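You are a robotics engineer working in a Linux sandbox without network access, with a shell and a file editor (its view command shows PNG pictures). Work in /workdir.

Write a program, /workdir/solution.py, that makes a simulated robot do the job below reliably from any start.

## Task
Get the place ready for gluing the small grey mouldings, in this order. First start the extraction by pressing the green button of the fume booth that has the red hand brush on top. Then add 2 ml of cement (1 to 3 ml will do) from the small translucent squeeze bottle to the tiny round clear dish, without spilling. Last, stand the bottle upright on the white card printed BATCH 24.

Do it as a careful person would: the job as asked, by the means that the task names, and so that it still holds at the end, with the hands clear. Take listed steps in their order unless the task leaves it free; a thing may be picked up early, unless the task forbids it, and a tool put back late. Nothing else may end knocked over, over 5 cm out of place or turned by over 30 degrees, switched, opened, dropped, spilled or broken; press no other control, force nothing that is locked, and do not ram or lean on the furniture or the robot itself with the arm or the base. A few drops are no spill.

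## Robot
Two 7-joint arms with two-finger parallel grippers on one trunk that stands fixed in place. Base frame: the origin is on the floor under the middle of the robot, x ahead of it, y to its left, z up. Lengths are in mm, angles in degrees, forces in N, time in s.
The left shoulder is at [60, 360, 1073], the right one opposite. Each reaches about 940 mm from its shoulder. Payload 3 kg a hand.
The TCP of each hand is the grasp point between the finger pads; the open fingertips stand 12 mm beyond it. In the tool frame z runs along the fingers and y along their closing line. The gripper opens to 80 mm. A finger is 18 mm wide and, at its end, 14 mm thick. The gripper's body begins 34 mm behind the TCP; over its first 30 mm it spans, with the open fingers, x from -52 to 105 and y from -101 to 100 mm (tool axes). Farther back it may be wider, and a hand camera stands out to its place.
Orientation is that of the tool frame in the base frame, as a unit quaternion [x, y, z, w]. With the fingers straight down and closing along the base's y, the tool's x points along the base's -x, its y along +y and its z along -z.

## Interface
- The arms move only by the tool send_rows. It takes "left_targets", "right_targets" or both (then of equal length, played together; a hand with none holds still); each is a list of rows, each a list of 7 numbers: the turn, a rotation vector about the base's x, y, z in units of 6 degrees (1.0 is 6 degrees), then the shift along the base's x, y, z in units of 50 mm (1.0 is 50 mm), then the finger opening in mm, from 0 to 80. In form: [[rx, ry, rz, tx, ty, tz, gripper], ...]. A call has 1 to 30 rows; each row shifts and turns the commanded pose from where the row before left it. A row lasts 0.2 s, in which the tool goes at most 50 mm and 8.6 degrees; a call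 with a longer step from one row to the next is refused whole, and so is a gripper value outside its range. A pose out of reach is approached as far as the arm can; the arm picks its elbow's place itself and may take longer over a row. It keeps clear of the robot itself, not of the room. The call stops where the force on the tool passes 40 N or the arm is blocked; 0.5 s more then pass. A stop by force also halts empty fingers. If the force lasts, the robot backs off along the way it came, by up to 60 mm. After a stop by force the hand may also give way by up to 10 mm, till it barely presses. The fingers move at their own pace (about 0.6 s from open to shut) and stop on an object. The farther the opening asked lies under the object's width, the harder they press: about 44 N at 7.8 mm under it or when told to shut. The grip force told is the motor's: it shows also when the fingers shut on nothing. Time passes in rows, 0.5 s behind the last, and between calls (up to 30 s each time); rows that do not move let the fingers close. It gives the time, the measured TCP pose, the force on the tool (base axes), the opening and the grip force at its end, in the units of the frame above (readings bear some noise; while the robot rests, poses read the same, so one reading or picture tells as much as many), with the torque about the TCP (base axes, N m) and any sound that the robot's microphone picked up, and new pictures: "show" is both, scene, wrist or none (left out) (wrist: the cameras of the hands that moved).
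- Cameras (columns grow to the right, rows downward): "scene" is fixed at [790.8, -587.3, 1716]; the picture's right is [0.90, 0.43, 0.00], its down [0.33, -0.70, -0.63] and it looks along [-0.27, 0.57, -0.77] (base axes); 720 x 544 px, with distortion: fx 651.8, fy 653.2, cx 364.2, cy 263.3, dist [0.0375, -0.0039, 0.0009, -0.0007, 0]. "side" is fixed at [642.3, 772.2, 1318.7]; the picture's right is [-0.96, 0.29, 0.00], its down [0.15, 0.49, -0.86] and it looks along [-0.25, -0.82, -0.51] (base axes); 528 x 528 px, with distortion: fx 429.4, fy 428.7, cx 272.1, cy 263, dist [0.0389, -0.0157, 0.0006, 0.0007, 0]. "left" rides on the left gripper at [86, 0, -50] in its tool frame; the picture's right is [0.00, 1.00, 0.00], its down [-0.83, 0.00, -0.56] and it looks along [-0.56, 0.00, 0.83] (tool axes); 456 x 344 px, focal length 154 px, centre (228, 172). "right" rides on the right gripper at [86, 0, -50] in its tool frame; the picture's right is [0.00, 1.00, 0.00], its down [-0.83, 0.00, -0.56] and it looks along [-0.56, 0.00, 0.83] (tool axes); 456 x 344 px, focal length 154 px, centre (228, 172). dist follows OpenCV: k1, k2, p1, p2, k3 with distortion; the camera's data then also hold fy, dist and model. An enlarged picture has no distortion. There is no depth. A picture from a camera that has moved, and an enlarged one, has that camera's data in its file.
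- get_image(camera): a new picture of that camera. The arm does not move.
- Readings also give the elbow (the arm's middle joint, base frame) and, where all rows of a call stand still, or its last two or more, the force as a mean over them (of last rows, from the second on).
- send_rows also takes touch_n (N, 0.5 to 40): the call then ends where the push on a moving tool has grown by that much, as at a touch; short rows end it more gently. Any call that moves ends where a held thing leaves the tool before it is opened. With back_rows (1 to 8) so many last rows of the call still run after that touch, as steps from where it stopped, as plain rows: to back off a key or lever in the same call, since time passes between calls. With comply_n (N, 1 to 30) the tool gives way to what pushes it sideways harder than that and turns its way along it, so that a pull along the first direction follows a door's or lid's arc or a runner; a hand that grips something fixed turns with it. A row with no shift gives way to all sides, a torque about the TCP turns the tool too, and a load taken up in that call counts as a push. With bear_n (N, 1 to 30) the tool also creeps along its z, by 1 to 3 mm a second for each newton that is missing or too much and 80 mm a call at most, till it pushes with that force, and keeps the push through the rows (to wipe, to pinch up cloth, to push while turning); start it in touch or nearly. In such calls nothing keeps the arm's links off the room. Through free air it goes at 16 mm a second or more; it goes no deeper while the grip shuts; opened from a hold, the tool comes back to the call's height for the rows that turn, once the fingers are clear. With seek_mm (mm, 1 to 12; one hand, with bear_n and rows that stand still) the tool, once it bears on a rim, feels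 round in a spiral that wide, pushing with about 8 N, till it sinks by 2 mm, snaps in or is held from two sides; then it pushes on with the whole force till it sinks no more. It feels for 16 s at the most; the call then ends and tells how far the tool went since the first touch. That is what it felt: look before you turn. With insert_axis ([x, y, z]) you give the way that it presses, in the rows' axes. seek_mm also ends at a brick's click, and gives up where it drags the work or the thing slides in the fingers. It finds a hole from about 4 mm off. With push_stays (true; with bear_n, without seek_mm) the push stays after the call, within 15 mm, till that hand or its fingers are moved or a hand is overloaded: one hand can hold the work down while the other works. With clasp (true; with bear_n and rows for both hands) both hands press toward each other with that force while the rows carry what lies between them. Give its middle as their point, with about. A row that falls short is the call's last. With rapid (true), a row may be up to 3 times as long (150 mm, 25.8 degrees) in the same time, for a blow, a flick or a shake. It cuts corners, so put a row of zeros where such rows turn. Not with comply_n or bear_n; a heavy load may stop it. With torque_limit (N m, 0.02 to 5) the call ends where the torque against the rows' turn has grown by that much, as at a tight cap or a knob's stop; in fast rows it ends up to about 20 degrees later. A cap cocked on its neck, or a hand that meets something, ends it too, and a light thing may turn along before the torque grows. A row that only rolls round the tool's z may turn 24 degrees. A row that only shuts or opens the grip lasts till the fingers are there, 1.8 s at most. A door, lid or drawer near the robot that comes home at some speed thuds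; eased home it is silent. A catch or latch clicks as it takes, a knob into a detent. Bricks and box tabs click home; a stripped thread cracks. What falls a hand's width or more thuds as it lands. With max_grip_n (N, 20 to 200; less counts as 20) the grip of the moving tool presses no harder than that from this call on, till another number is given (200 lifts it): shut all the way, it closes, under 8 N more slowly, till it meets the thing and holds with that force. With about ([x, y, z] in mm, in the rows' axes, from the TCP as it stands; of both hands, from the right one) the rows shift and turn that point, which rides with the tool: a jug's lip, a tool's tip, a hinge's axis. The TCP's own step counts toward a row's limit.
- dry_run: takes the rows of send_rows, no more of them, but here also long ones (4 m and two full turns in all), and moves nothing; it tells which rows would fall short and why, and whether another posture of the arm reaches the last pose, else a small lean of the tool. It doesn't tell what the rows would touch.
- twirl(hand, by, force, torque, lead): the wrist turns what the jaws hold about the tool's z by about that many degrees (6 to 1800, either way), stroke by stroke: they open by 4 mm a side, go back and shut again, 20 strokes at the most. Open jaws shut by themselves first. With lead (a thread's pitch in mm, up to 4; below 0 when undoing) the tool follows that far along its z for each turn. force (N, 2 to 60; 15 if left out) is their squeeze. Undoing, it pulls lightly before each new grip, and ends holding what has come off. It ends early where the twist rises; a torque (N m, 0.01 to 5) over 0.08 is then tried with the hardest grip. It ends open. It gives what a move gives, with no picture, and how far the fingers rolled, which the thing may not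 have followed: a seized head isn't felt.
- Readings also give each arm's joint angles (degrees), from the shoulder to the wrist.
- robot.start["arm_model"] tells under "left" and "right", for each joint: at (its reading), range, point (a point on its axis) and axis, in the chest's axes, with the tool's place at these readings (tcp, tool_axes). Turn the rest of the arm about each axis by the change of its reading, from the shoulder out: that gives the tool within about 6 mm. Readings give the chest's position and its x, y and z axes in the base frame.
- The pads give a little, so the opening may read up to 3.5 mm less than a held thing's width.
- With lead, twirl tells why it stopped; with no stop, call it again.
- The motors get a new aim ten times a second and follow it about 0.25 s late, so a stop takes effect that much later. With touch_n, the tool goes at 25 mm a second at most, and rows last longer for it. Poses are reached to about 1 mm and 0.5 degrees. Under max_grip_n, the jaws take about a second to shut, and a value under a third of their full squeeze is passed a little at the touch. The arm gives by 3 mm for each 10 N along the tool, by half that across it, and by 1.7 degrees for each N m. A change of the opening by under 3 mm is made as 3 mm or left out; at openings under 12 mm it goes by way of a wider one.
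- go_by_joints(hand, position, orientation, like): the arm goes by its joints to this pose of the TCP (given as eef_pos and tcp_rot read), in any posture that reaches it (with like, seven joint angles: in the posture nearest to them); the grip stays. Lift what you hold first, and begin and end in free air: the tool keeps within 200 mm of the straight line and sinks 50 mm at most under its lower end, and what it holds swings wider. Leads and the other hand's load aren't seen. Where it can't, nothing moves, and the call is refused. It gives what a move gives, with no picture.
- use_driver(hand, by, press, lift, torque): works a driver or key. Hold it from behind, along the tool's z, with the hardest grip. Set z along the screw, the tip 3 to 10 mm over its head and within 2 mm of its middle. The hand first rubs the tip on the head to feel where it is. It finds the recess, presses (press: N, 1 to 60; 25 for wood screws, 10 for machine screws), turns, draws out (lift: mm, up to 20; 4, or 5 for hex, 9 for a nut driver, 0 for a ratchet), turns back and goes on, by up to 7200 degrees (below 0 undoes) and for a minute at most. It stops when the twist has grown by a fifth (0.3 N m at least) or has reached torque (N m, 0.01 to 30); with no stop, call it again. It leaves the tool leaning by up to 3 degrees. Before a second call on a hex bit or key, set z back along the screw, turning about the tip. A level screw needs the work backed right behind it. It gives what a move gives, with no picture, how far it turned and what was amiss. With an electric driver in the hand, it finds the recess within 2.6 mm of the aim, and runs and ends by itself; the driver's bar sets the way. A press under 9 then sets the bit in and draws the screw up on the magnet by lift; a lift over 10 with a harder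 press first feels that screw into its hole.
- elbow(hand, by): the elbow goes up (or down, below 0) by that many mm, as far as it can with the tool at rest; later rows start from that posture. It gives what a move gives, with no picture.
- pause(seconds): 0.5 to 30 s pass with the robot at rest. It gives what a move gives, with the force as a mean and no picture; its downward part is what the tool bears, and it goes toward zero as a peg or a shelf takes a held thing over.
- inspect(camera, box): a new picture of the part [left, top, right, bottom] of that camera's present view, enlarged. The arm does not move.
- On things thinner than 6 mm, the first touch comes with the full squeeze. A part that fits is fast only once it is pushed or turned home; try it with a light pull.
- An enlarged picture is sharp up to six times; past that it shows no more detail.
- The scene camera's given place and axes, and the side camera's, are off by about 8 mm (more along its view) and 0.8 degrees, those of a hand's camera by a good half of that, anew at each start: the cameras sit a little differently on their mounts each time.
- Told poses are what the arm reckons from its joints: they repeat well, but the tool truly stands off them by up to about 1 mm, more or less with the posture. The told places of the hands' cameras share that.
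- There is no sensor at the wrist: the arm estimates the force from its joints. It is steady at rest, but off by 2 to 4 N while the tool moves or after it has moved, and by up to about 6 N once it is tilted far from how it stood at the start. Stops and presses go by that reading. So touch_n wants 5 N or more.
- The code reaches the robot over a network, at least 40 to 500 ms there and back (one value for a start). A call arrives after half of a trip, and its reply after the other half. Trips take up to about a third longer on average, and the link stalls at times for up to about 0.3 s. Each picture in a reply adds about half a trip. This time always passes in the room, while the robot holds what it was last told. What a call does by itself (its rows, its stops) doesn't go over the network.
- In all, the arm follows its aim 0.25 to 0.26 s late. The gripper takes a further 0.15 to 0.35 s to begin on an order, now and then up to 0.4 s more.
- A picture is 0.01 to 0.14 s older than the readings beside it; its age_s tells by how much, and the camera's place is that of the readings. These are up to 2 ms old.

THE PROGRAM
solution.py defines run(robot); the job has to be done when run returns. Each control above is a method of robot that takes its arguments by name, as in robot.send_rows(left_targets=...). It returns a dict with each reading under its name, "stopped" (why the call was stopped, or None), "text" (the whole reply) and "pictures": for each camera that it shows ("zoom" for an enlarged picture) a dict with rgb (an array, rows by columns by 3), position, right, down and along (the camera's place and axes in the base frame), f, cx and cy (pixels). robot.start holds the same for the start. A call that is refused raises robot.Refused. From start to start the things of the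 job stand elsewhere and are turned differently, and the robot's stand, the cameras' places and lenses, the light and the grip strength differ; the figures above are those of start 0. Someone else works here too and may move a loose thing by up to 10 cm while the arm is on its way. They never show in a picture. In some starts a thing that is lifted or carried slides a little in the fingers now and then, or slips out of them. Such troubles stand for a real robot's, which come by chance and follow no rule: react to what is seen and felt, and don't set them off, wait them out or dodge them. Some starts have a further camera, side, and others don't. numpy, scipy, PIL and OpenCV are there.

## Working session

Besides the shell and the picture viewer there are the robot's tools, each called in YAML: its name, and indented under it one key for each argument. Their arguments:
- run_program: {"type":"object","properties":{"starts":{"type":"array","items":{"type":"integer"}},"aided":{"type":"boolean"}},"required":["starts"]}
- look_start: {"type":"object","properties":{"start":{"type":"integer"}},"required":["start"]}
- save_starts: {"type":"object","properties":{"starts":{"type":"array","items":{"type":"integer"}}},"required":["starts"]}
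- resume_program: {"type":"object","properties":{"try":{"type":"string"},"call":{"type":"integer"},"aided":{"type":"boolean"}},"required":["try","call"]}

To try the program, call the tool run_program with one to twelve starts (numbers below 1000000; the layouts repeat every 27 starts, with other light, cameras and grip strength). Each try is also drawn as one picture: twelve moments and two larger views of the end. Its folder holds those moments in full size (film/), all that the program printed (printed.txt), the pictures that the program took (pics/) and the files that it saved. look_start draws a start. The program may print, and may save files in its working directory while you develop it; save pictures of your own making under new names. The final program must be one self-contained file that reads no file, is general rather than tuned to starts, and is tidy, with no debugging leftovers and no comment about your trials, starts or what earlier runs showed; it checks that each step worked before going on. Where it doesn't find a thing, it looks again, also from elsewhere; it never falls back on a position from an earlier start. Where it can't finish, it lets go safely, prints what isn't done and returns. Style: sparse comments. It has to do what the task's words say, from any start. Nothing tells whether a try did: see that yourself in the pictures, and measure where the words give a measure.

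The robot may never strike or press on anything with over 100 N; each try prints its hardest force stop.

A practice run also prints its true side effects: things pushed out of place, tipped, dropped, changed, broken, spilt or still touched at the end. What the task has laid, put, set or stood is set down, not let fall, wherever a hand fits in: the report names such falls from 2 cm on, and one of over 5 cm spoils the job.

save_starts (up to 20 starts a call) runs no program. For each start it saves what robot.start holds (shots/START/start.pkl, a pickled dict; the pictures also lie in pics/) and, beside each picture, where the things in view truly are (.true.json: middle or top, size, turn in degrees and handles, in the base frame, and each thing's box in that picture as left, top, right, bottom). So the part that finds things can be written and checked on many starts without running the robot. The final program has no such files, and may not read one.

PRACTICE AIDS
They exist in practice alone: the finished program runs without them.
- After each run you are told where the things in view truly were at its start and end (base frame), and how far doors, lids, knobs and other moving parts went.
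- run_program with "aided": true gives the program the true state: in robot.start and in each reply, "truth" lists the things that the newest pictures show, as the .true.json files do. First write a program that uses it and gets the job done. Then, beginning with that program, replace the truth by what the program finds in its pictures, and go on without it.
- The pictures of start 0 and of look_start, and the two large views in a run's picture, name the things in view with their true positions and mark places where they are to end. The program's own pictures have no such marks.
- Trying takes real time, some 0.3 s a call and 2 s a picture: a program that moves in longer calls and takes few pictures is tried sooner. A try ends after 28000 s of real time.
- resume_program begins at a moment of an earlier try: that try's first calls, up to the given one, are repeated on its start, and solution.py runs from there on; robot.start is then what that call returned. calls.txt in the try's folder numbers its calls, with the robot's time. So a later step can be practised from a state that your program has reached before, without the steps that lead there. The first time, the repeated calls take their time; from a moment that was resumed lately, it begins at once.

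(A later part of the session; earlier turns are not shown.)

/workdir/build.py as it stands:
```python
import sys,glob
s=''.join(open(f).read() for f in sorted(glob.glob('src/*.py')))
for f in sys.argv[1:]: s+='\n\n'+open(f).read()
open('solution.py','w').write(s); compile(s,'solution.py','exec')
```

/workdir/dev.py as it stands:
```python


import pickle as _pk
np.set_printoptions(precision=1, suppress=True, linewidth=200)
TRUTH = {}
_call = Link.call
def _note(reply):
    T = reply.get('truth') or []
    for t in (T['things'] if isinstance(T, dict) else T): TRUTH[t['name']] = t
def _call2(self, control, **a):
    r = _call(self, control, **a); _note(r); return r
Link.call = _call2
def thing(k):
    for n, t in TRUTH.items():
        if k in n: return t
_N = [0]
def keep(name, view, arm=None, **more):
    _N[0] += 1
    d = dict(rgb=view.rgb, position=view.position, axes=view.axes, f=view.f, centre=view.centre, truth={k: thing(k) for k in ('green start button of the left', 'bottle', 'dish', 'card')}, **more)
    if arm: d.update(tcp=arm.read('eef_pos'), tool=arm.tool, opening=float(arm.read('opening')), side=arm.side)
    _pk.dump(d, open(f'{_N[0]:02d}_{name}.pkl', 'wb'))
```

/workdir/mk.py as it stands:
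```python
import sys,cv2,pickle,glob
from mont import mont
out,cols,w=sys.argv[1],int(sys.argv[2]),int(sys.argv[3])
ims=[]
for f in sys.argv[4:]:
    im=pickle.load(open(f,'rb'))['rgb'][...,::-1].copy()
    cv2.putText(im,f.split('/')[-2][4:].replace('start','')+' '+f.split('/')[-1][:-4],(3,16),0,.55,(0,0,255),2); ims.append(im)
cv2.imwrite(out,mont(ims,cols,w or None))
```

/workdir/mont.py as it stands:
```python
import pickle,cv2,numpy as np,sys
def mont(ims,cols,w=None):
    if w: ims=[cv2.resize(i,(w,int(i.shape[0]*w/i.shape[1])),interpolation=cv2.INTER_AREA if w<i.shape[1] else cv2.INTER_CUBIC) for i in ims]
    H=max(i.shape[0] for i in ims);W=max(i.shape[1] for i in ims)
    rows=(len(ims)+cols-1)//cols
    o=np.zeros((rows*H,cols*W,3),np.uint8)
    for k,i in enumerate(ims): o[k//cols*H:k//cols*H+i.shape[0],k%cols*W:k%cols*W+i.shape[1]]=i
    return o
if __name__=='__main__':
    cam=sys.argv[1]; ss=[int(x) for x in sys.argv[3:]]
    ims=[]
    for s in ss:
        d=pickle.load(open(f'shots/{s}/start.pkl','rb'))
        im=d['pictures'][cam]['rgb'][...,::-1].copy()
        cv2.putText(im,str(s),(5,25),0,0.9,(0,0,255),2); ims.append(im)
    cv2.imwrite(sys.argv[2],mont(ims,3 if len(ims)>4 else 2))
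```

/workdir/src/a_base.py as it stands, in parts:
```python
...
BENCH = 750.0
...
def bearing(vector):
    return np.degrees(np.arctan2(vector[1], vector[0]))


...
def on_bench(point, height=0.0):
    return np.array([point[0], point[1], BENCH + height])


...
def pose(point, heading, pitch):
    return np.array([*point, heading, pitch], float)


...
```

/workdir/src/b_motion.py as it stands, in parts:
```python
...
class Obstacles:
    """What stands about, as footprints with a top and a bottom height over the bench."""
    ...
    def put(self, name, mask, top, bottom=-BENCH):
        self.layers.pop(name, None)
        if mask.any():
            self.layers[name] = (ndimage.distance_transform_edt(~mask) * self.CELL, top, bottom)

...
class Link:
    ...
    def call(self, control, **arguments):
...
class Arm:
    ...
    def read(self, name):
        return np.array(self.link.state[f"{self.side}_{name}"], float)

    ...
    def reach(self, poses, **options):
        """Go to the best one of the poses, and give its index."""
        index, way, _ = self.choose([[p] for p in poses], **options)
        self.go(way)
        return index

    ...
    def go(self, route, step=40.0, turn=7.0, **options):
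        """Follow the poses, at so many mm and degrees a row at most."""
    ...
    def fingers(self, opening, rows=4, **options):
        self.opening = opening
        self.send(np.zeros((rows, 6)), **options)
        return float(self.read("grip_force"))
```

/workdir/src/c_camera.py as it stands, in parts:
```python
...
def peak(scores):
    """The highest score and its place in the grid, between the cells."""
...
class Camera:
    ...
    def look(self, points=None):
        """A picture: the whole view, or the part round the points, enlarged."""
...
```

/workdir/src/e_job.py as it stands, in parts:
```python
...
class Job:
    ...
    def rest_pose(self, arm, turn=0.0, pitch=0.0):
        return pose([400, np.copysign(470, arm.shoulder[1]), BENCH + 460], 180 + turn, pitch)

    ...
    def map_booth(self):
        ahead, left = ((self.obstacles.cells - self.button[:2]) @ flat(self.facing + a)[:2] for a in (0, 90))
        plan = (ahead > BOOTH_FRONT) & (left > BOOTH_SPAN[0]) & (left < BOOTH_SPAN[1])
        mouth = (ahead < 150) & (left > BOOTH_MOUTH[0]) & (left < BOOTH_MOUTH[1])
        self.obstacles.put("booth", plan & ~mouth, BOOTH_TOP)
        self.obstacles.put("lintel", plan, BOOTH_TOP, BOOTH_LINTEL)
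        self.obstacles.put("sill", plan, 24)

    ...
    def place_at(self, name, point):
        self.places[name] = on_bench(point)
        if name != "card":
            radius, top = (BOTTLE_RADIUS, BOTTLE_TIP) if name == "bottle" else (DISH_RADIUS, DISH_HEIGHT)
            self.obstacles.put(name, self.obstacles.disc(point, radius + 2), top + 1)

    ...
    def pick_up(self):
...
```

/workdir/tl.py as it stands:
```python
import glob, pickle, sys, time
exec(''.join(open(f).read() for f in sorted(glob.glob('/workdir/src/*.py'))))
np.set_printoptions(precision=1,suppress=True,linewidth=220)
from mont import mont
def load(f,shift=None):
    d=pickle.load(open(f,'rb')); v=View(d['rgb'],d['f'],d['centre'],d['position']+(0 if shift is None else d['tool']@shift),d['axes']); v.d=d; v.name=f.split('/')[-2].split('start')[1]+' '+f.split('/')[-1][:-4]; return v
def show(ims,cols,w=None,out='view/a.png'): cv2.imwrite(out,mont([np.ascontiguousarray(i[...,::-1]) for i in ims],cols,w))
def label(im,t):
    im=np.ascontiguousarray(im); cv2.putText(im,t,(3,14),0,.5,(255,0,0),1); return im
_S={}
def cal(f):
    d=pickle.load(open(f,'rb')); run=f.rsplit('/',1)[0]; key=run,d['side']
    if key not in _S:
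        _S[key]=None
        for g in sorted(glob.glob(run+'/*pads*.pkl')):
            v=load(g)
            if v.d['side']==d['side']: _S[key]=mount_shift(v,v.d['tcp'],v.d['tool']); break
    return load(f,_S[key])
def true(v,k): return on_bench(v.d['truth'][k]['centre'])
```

View /workdir/view/a.png

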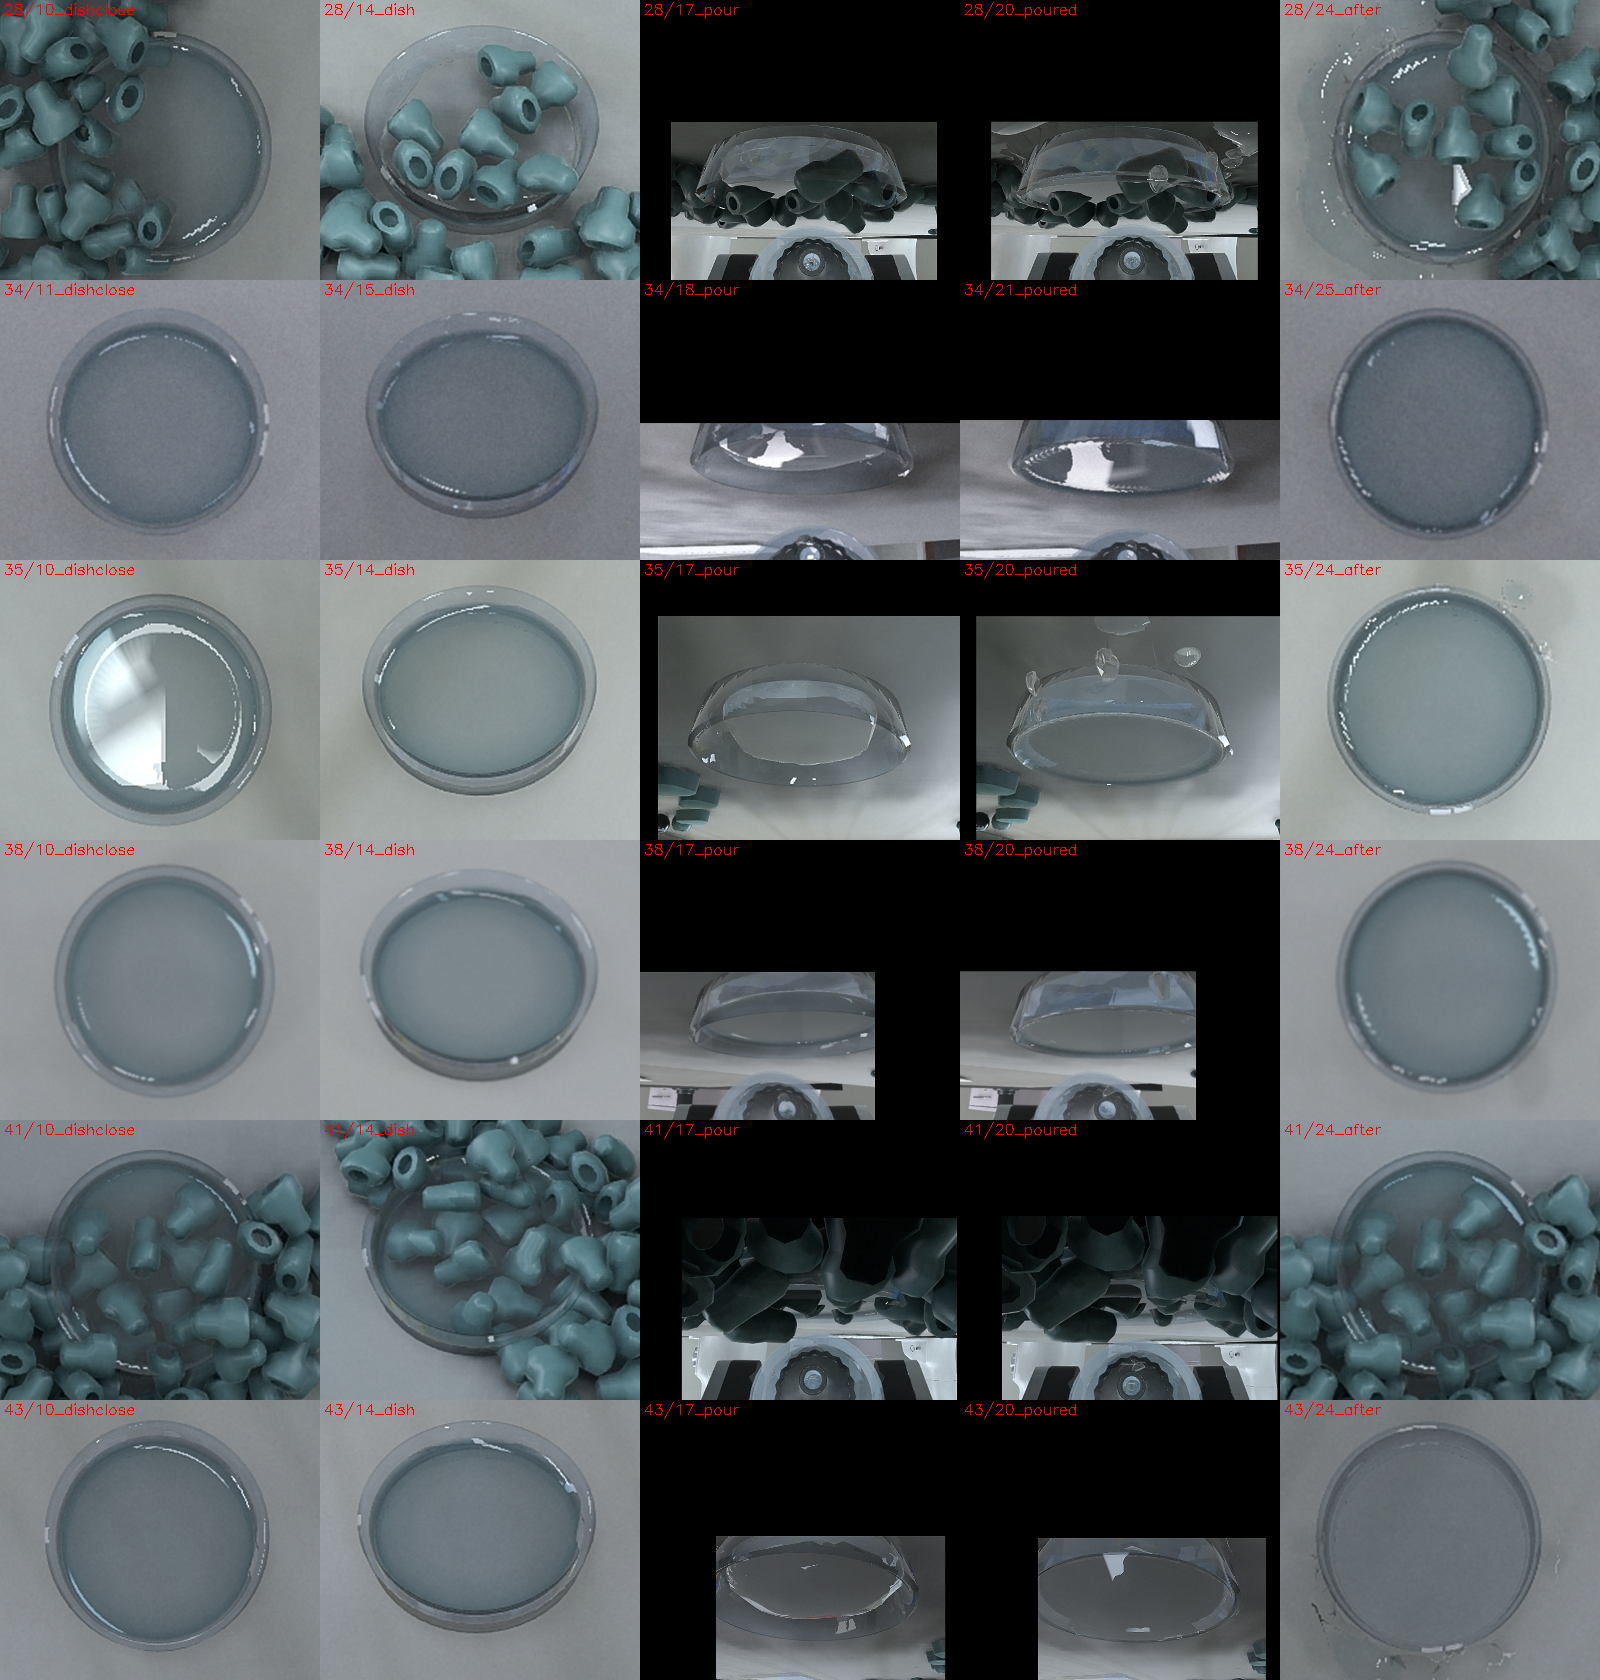

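```bash
cd /workdir && cat runs/018_start28/printed.txt; python - <<'EOF'
import pickle,glob
for f in sorted(glob.glob('/workdir/runs/018_start28/*.pkl'))[8:]:
    d=pickle.load(open(f,'rb')); print(f[-16:],d['truth']['dish']['centre'],end='; ')
EOF
cat > x3.py <<'EOF'
def sight(k):
    def f(s):
        p=on_bench(thing(k)['centre']); s.place_at(k,p); return p
    return f
Job.sight_bottle=sight('bottle'); Job.check_hold=lambda s,t:None
def run(robot):
    _note(robot.start); j=Job(robot); R,L=j.arms
    for a in j.arms: a.reach([j.rest_pose(a,0,-35)]); a.camera.look()
    t=thing('green start button of the left'); j.button=np.array(t['handles'][0]); j.facing=bearing(t['axis']); j.map_booth()
    j.obstacles.put('low',np.ones(Obstacles.SHAPE,bool),2)
    j.arm=L; j.sight_bottle(); j.pick_up(); H=j.hold; j.obstacles.layers.pop('low')
    spot=np.array([520,100,BENCH+192.])
    L.go([L.pose+[0,0,150,0,0]]); L.reach([H.pose(spot,0)])
    R.reach([pose([520,-30,BENCH+135],90,90)])
    def shot(tag):
        j.link.call('pause',seconds=2)
        keep('lev',R.camera.look(np.array([spot+[x,0,z] for x in(-30,30) for z in(-4,50)])),R,tag=tag)
    shot('first')
    width=float(L.read('opening')); k=4.5
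    for cycles in ([],[6],[6,6],[10],[4,4,4],[7,7],[]):
        L.go([H.pose(spot+[-10,60,60],0,106,83)],step=12,turn=4.5); log=[]
        high=float(L.read('grip_force'))
        for want in cycles:
            depth=(high-want)/k; low=L.fingers(width-depth,5); k=low/depth
            L.fingers(15,1); j.link.call('pause',seconds=4); high=float(L.read('grip_force')); log.append((round(depth,2),low,high))
        if not cycles: j.link.call('pause',seconds=5)
        L.go([H.pose(spot,0)],step=12,turn=5); shot(log); print(log,round(sum(h-l for d,l,h in log),1),L.read('opening'))
EOF
python build.py dev.py x3.py
```

```text
grip 40.9 18.7
pour [30. 30.  0.] [ 611.3  352.4  807.8 -330.    66. ]
half [ 0.  -0.6 41.2] 38 40.7 18.3
 cycle depth 2.04 low 9.9 high 19.3 19.1 given 1.21
 cycle depth 2.46 low 9.7 high 19.0 19.0 given 2.24
set [ 0.7 -0.2 40.7] 0 40.7 18.6
set True [ 0.2 -0.4  2.2 -0.1 -0.1] [-3.2 -4.   1.1]
shut on nothing 24.3
28/09_survey.pkl [685.0, 395.0, 753.0]; 10_dishclose.pkl [685.0, 395.0, 753.0]; 28/11_bottle.pkl [685.0, 395.0, 753.0]; /12_holdopen.pkl [685.0, 395.0, 753.0]; 3_holdlifted.pkl [686.0, 395.0, 753.0]; rt28/14_dish.pkl [686.0, 395.0, 753.0]; /15_holdhalf.pkl [686.0, 395.0, 753.0]; rt28/16_dish.pkl [686.0, 395.0, 753.0]; rt28/17_pour.pkl [686.0, 395.0, 753.0]; art28/18_jet.pkl [686.0, 395.0, 753.0]; art28/19_jet.pkl [686.0, 395.0, 753.0]; 28/20_poured.pkl [686.0, 395.0, 753.0]; 8/21_holdset.pkl [686.0, 395.0, 753.0]; rt28/22_card.pkl [686.0, 395.0, 753.0]; 28/23_bottle.pkl [686.0, 395.0, 753.0]; t28/24_after.pkl [686.0, 395.0, 753.0]; 
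```

run_program:
  starts: [29,44,48]
  aided: true

```text
start 29: the program crashed; ended at 20 s after 9 calls; force stops 0; side effects: harm booked: pinch n (glue bottle, law squeeze: 0.0 to 17.8); glue bottle is still touched; picture: runs/019_start29/film.png
truly, at the start (base frame, mm): green start button of the left fume booth middle [844.0, -213.0, 898.0], slid to -0.0 (shut 0.0, open 4.0); squeeze bottle of plastic cement middle [562.0, 254.0, 791.0], turned 68.0 degrees; clear cement dish middle [473.0, 316.0, 753.0], turned -9.0 degrees; batch card middle [364.0, 299.0, 751.0], turned 97.0 degrees; cone peg middle [586.0, 204.0, 752.0], turned 150.0 degrees; cone peg middle [606.0, 220.0, 752.0], turned -70.0 degrees; cone peg middle [602.0, 201.0, 752.0], turned 160.0 degrees; cone peg middle [594.0, 188.0, 752.0], turned -30.0 degrees; cone peg middle [586.0, 173.0, 752.0], turned 70.0 degrees; cone peg middle [620.0, 222.0, 752.0], turned 10.0 degrees; cone peg middle [615.0, 195.0, 752.0], turned -10.0 degrees; cone peg middle [607.0, 181.0, 752.0], turned 25.0 degrees; cone peg middle [632.0, 208.0, 752.0], turned -120.0 degrees; plain-headed moulding middle [650.0, 277.0, 754.0], turned -65.0 degrees; cone peg middle [609.0, 163.0, 752.0], turned -140.0 degrees; cone peg middle [630.0, 192.0, 752.0], turned 110.0 degrees
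truly, at the end (base frame, mm): green start button of the left fume booth middle [844.0, -213.0, 898.0], slid to -0.0 (shut 0.0, open 4.0); squeeze bottle of plastic cement middle [562.0, 253.0, 962.0], turned 67.0 degrees; clear cement dish middle [473.0, 316.0, 753.0], turned -9.0 degrees; batch card middle [364.0, 299.0, 751.0], turned 97.0 degrees; cone peg middle [586.0, 204.0, 752.0], turned 150.0 degrees; cone peg middle [606.0, 220.0, 752.0], turned -70.0 degrees; cone peg middle [602.0, 201.0, 752.0], turned 160.0 degrees; cone peg middle [620.0, 222.0, 752.0], turned 10.0 degrees; cone peg middle [594.0, 188.0, 752.0], turned -30.0 degrees; cone peg middle [632.0, 208.0, 752.0], turned -120.0 degrees; cone peg middle [615.0, 195.0, 752.0], turned -10.0 degrees; cone peg middle [586.0, 173.0, 752.0], turned 70.0 degrees; cone peg middle [607.0, 181.0, 752.0], turned 25.0 degrees; plain-headed moulding middle [650.0, 277.0, 754.0], turned -65.0 degrees; cone peg middle [630.0, 192.0, 752.0], turned 110.0 degrees; cone peg middle [609.0, 163.0, 752.0], turned -140.0 degrees
truly, parts that move: green start button of the left fume booth slides from 0 (shut) to 4 (open) mm: -0 at the start, -0 to -0 on the way, -0 at the end
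grip 41.0 17.8
Traceback (most recent call last):
  File "solution.py", line 699, in run
    L.go([L.pose+[0,0,150,0,0]]); L.reach([H.pose(spot,0)])
                                  ~~~~~~~^^^^^^^^^^^^^^^^^^
  File "solution.py", line 227, in reach
    index, way, _ = self.choose([[p] for p in poses], **options)
                    ~~~~~~~~~~~^^^^^^^^^^^^^^^^^^^^^^^^^^^^^^^^^
  File "solution.py", line 209, in choose
    raise Failure("no safe way for the arm was found")
<run_path>.Failure: no safe way for the arm was found

start 44: the program ran to its end; ended at 217 s after 70 calls; force stops 0; side effects: harm booked: pinch n (glue bottle, law squeeze: 0.0 to 20.0); spilled 7 ml or g; glue bottle is still touched; something was spilt; picture: runs/019_start44/film.png
truly, at the start (base frame, mm): green start button of the left fume booth middle [844.0, -213.0, 898.0], slid to -0.0 (shut 0.0, open 4.0); squeeze bottle of plastic cement middle [521.0, 411.0, 791.0], turned 35.0 degrees; clear cement dish middle [543.0, 294.0, 753.0], turned -48.0 degrees; batch card middle [513.0, 189.0, 751.0], turned 80.0 degrees; red stop button of the left fume booth middle [844.0, -219.0, 985.0], slid to -0.0 (shut 0.0, open 4.0); big blue parts bin middle [639.0, -307.0, 790.0], turned -95.0 degrees; fan speed knob of the left fume booth middle [841.0, -219.0, 820.0], turned to 0.0 degrees (shut 0.0, open 120.0); cone peg middle [606.0, 220.0, 752.0], turned -70.0 degrees; cone peg middle [586.0, 204.0, 752.0], turned 150.0 degrees; plain-headed moulding middle [650.0, 277.0, 754.0], turned -65.0 degrees; small moulding middle [661.0, 351.0, 752.0], turned -90.0 degrees; cone peg middle [602.0, 201.0, 752.0], turned 160.0 degrees; cone peg middle [620.0, 221.0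, 752.0], turned 10.0 degrees; small moulding middle [674.0, 333.0, 752.0], turned -40.0 degrees; cone peg middle [594.0, 187.0, 752.0], turned -30.0 degrees; cone peg middle [632.0, 208.0, 752.0], turned -120.0 degrees
truly, at the end (base frame, mm): green start button of the left fume booth middle [844.0, -213.0, 898.0], slid to -0.0 (shut 0.0, open 4.0); squeeze bottle of plastic cement middle [520.0, 99.0, 984.0], turned -175.0 degrees; clear cement dish middle [543.0, 294.0, 753.0], turned -48.0 degrees; batch card middle [513.0, 189.0, 751.0], turned 80.0 degrees; black-headed moulding middle [599.0, -5.0, 754.0], turned -160.0 degrees; black-headed moulding middle [613.0, -12.0, 754.0], turned 110.0 degrees; black-headed moulding middle [605.0, 17.0, 754.0], turned 150.0 degrees; black-headed moulding middle [628.0, -21.0, 754.0], turned 170.0 degrees; black-headed moulding middle [618.0, 33.0, 754.0], turned 110.0 degrees; black-headed moulding middle [642.0, -37.0, 754.0], turned -130.0 degrees; black-headed moulding middle [636.0, 42.0, 754.0], turned 60.0 degrees; black-headed moulding middle [654.0, -55.0, 754.0], turned 80.0 degrees; black-headed moulding middle [661.0, 47.0, 754.0], turned 160.0 degrees; black-headed moulding middle [688.0, -37.0, 754.0], turned -60.0 degrees; black-headed moulding middle [685.0, 40.0, 754.0], turned 40.0 degrees; black-headed moulding middle [706.0, -32.0, 754.0], turned 30.0 degrees
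truly, parts that move: green start button of the left fume booth slides from 0 (shut) to 4 (open) mm: -0 at the start, -0 to -0 on the way, -0 at the end; red stop button of the left fume booth slides from 0 (shut) to 4 (open) mm: -0 at the start, -0 to -0 on the way, -0 at the end; fan speed knob of the left fume booth turns from 0 (shut) to 120 (open) degrees: 0 at the start, 0 to 0 on the way, 0 at the end
grip 41.2 17.8
[] 0 41.2
[(2.64, 12.7, 19.8)] 7.1 41.2
[(2.98, 16.4, 16.1), (1.83, 10.2, 20.5)] 10.0 41.2
[(1.82, 8.0, 20.3)] 12.3 41.0
[(3.65, 16.3, 15.7), (2.62, 13.6, 20.3), (3.14, 16.0, 15.6)] 5.7 41.2
[(1.73, 8.4, 20.3), (2.74, 12.6, 19.8)] 19.1 41.0
[] 0 41.0

start 48: the program ran to its end; ended at 202 s after 71 calls; force stops 0; side effects: harm booked: pinch n (glue bottle, law squeeze: 0.0 to 20.9); spilled 8 ml or g; glue bottle is still touched; something was spilt; picture: runs/019_start48/film.png
truly, at the start (base frame, mm): green start button of the left fume booth middle [844.0, -213.0, 898.0], slid to -0.0 (shut 0.0, open 4.0); squeeze bottle of plastic cement middle [570.0, 308.0, 791.0], turned -175.0 degrees; clear cement dish middle [533.0, 406.0, 753.0], turned 176.0 degrees; batch card middle [308.0, 385.0, 751.0], turned -85.0 degrees; plain-headed moulding middle [650.0, 277.0, 754.0], turned -65.0 degrees; cone peg middle [606.0, 220.0, 752.0], turned -70.0 degrees; cone peg middle [586.0, 204.0, 752.0], turned 150.0 degrees; cone peg middle [620.0, 222.0, 752.0], turned 10.0 degrees; cone peg middle [602.0, 201.0, 752.0], turned 160.0 degrees; cone peg middle [594.0, 188.0, 752.0], turned -30.0 degrees; cone peg middle [632.0, 208.0, 752.0], turned -120.0 degrees; cone peg middle [615.0, 195.0, 752.0], turned -10.0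 degrees; cone peg middle [586.0, 173.0, 752.0], turned 70.0 degrees; cone peg middle [607.0, 181.0, 752.0], turned 25.0 degrees; cone peg middle [630.0, 192.0, 752.0], turned 110.0 degrees; cone peg middle [609.0, 163.0, 752.0], turned -140.0 degrees
truly, at the end (base frame, mm): green start button of the left fume booth middle [844.0, -213.0, 898.0], slid to -0.0 (shut 0.0, open 4.0); squeeze bottle of plastic cement middle [521.0, 101.0, 983.0], turned -84.0 degrees; clear cement dish middle [533.0, 406.0, 753.0], turned 176.0 degrees; batch card middle [308.0, 385.0, 751.0], turned -85.0 degrees; black-headed moulding middle [599.0, -4.0, 754.0], turned -160.0 degrees; black-headed moulding middle [613.0, -12.0, 754.0], turned 110.0 degrees; black-headed moulding middle [605.0, 17.0, 754.0], turned 150.0 degrees; black-headed moulding middle [628.0, -21.0, 754.0], turned 170.0 degrees; black-headed moulding middle [618.0, 33.0, 754.0], turned 110.0 degrees; black-headed moulding middle [636.0, 43.0, 754.0], turned 60.0 degrees; black-headed moulding middle [661.0, 47.0, 754.0], turned 160.0 degrees; black-headed moulding middle [684.0, 40.0, 754.0], turned 40.0 degrees; black-headed moulding middle [706.0, -32.0, 754.0], turned 30.0 degrees; black-headed moulding middle [711.0, 39.0, 754.0], turned -10.0 degrees; black-headed moulding middle [724.0, -17.0, 754.0], turned -30.0 degrees; black-headed moulding middle [732.0, 0.0, 754.0], turned -15.0 degrees
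truly, parts that move: green start button of the left fume booth slides from 0 (shut) to 4 (open) mm: -0 at the start, -0 to -0 on the way, -0 at the end
grip 41.2 22.0
[] 0 41.2
[(3.47, 11.4, 21.4)] 10.0 41.2
[(4.74, 13.9, 21.3), (5.22, 13.7, 22.0)] 15.7 41.2
[(4.42, 13.9, 22.1)] 8.2 41.2
[(5.57, 21.9, 21.4), (4.42, 13.7, 21.6), (5.68, 21.6, 21.8)] 7.6 41.2
[(3.89, 11.8, 21.9), (4.92, 13.5, 21.4)] 18.0 41.2
[] 0 41.2
```

```bash
cd /workdir && python mk.py view/a.png 4 400 runs/019_start44/*lev* runs/019_start48/*lev*
```

```text
(no output)
```

View /workdir/view/a.png

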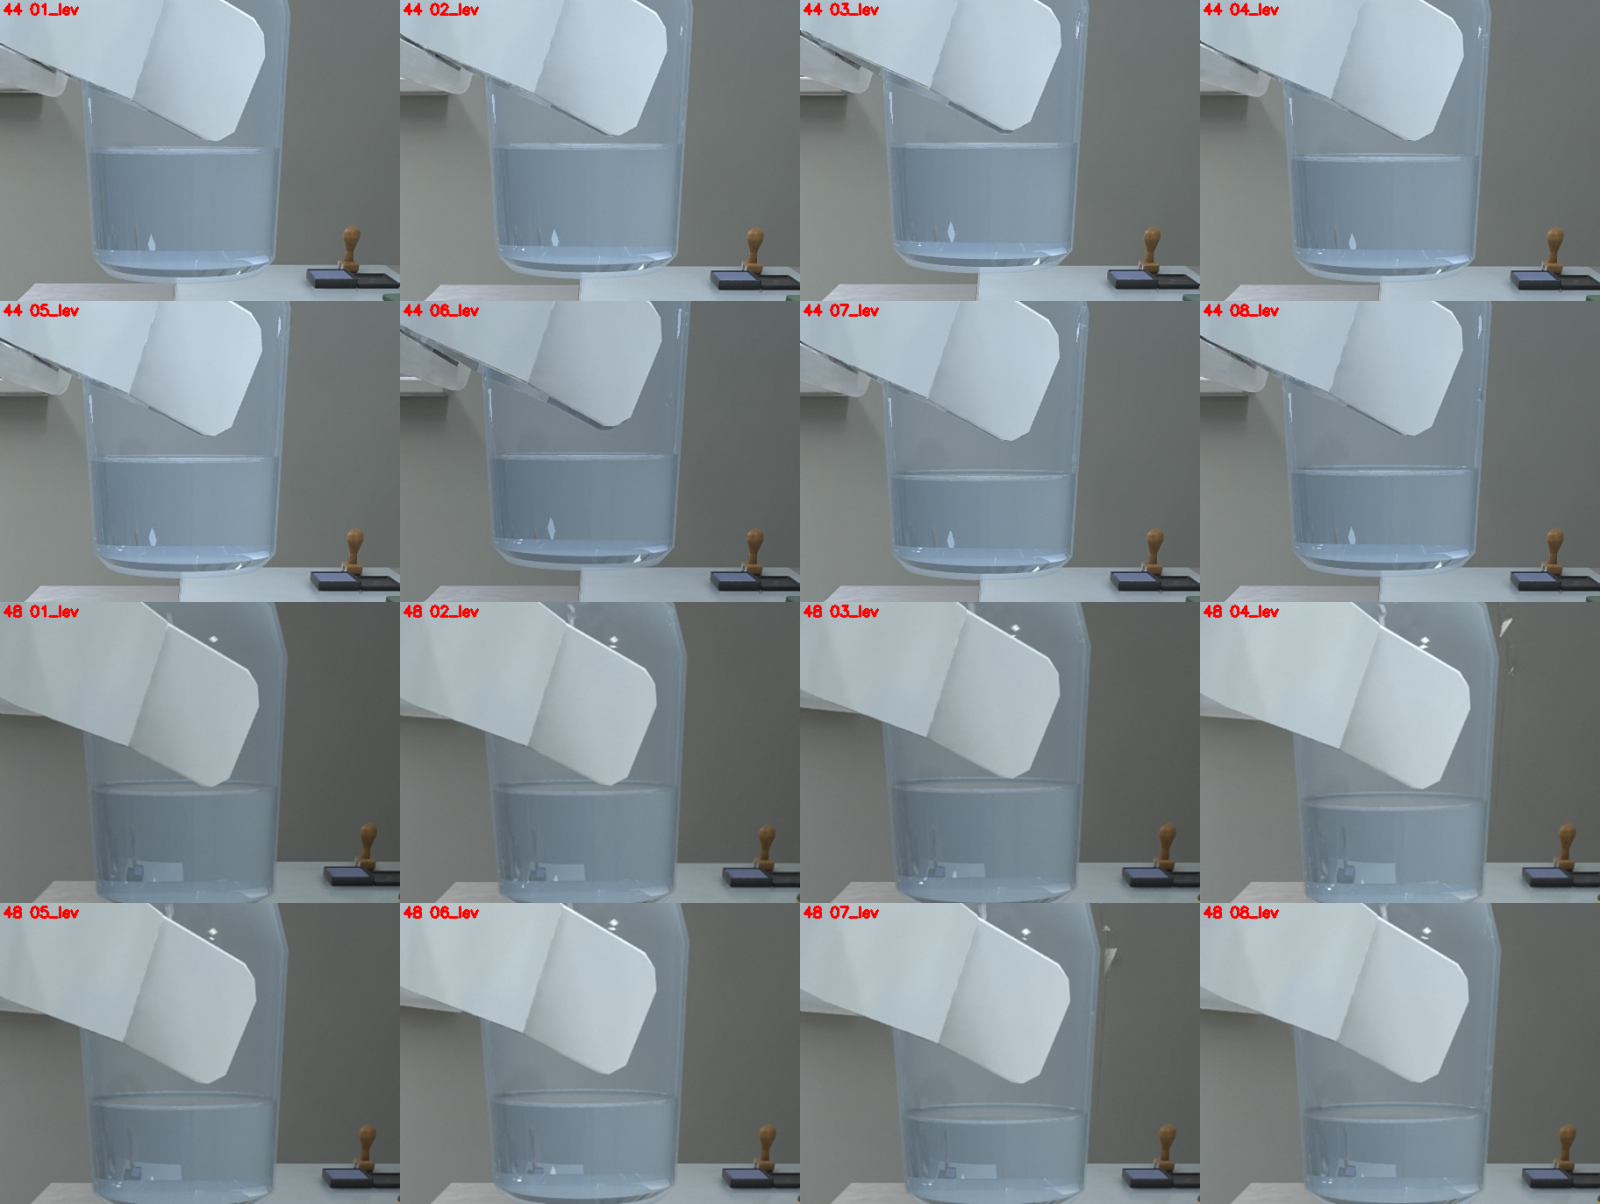

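```bash
cd /workdir && cat > t_lev4.py <<'EOF'
from tl import *
for r in sorted(glob.glob(sys.argv[1])):
    prev=None; print(r)
    for f in sorted(glob.glob(r+'/*lev.pkl')):
        v=load(f); g=cv2.cvtColor(v.rgb,cv2.COLOR_RGB2GRAY).astype(np.float32); red=v.rgb[...,0].astype(np.float32)
        if prev is None:
            g0=g; ys,xs=np.where(ndimage.binary_opening(g[:230,:330]>.85*np.percentile(g[:230,:330],90),iterations=3)); yt=ys.max(); xt=int(xs[ys==yt].mean()); T=g[yt-45:yt-2,xt-30:xt+62]
        sc,c=peak(cv2.matchTemplate(g,T,cv2.TM_CCOEFF_NORMED)); y0,x0=c+[45,30]
        blue=(v.rgb[...,2].astype(np.float32)+5)/(red+5)
        col=blue[:,int(x0-70):int(x0-15)].mean(1); d=ndimage.gaussian_filter1d(col,1.5,order=1); lo=int(y0+2); seg=d[lo:lo+60]
        k=np.argmax(seg); w=np.maximum(seg-.4*seg[k],0)*(abs(np.arange(60)-k)<5); y=lo+(w@np.arange(60))/w.sum()
        scale=v.f/ (np.linalg.norm(np.array([520,100-21,BENCH+215])-v.position)*np.cos(np.radians(34))**2)
        lev=(y-y0)/scale; tag=v.d['tag']
        if prev is not None: print(f' {sc:.2f} {scale:.2f} drop {(lev-prev)*1.28:.2f} ml  dF {sum(h-l for d,l,h in tag):.1f} model {0.2+.11*sum(h-l for d,l,h in tag):.2f}',tag)
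        prev=lev
EOF
python t_lev4.py 'runs/019_start4*'
```

```text
runs/019_start44
 0.99 7.40 drop 0.51 ml  dF 0.0 model 0.20 []
 0.99 7.36 drop 0.94 ml  dF 7.1 model 0.98 [(2.64, 12.7, 19.8)]
 0.99 7.39 drop 0.01 ml  dF 10.0 model 1.30 [(2.98, 16.4, 16.1), (1.83, 10.2, 20.5)]
 0.99 7.40 drop 1.16 ml  dF 12.3 model 1.55 [(1.82, 8.0, 20.3)]
 0.99 7.39 drop 1.54 ml  dF 5.7 model 0.83 [(3.65, 16.3, 15.7), (2.62, 13.6, 20.3), (3.14, 16.0, 15.6)]
 1.00 7.39 drop 0.51 ml  dF 19.1 model 2.30 [(1.73, 8.4, 20.3), (2.74, 12.6, 19.8)]
 0.99 7.39 drop 0.13 ml  dF 0.0 model 0.20 []
runs/019_start48
 0.99 7.24 drop 0.20 ml  dF 0.0 model 0.20 []
 1.00 7.34 drop 0.88 ml  dF 10.0 model 1.30 [(3.47, 11.4, 21.4)]
 1.00 7.33 drop -1.37 ml  dF 15.7 model 1.93 [(4.74, 13.9, 21.3), (5.22, 13.7, 22.0)]
 1.00 7.34 drop 1.02 ml  dF 8.2 model 1.10 [(4.42, 13.9, 22.1)]
 1.00 7.33 drop 1.44 ml  dF 7.6 model 1.04 [(5.57, 21.9, 21.4), (4.42, 13.7, 21.6), (5.68, 21.6, 21.8)]
 1.00 7.34 drop 0.97 ml  dF 18.0 model 2.18 [(3.89, 11.8, 21.9), (4.92, 13.5, 21.4)]
 1.00 7.33 drop -0.03 ml  dF 0.0 model 0.20 []
```

```bash
cd /workdir && cat > t_lev5.py <<'EOF'
from tl import *
ims=[]
for r in sorted(glob.glob(sys.argv[1])):
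    row=[]; first=True
    for f in sorted(glob.glob(r+'/*lev.pkl')):
        v=load(f); g=cv2.cvtColor(v.rgb,cv2.COLOR_RGB2GRAY).astype(np.float32)
        if first:
            first=False; ys,xs=np.where(ndimage.binary_opening(g[:230,:330]>.85*np.percentile(g[:230,:330],90),iterations=3)); yt=ys.max(); xt=int(xs[ys==yt].mean()); T=g[yt-45:yt-2,xt-30:xt+62]
        sc,c=peak(cv2.matchTemplate(g,T,cv2.TM_CCOEFF_NORMED)); y0,x0=c+[45,30]
        s=4; im=cv2.warpAffine(v.rgb,np.c_[np.diag([2.,s]),[-(x0-75)*2,-(y0-15)*s]],(180,760),flags=cv2.INTER_CUBIC).astype(float)
        im=np.clip((im-np.median(im))*3+128,0,255).astype(np.uint8); im[::20,:8]=0; im[::100,:25]=0; row.append(im)
    ims.append(np.hstack(row))
show(ims,1); print(v.f,v.position)
EOF
python t_lev5.py 'runs/019_start4*'
```

```text
805.3 [520.4 -80.6 971.3]
```

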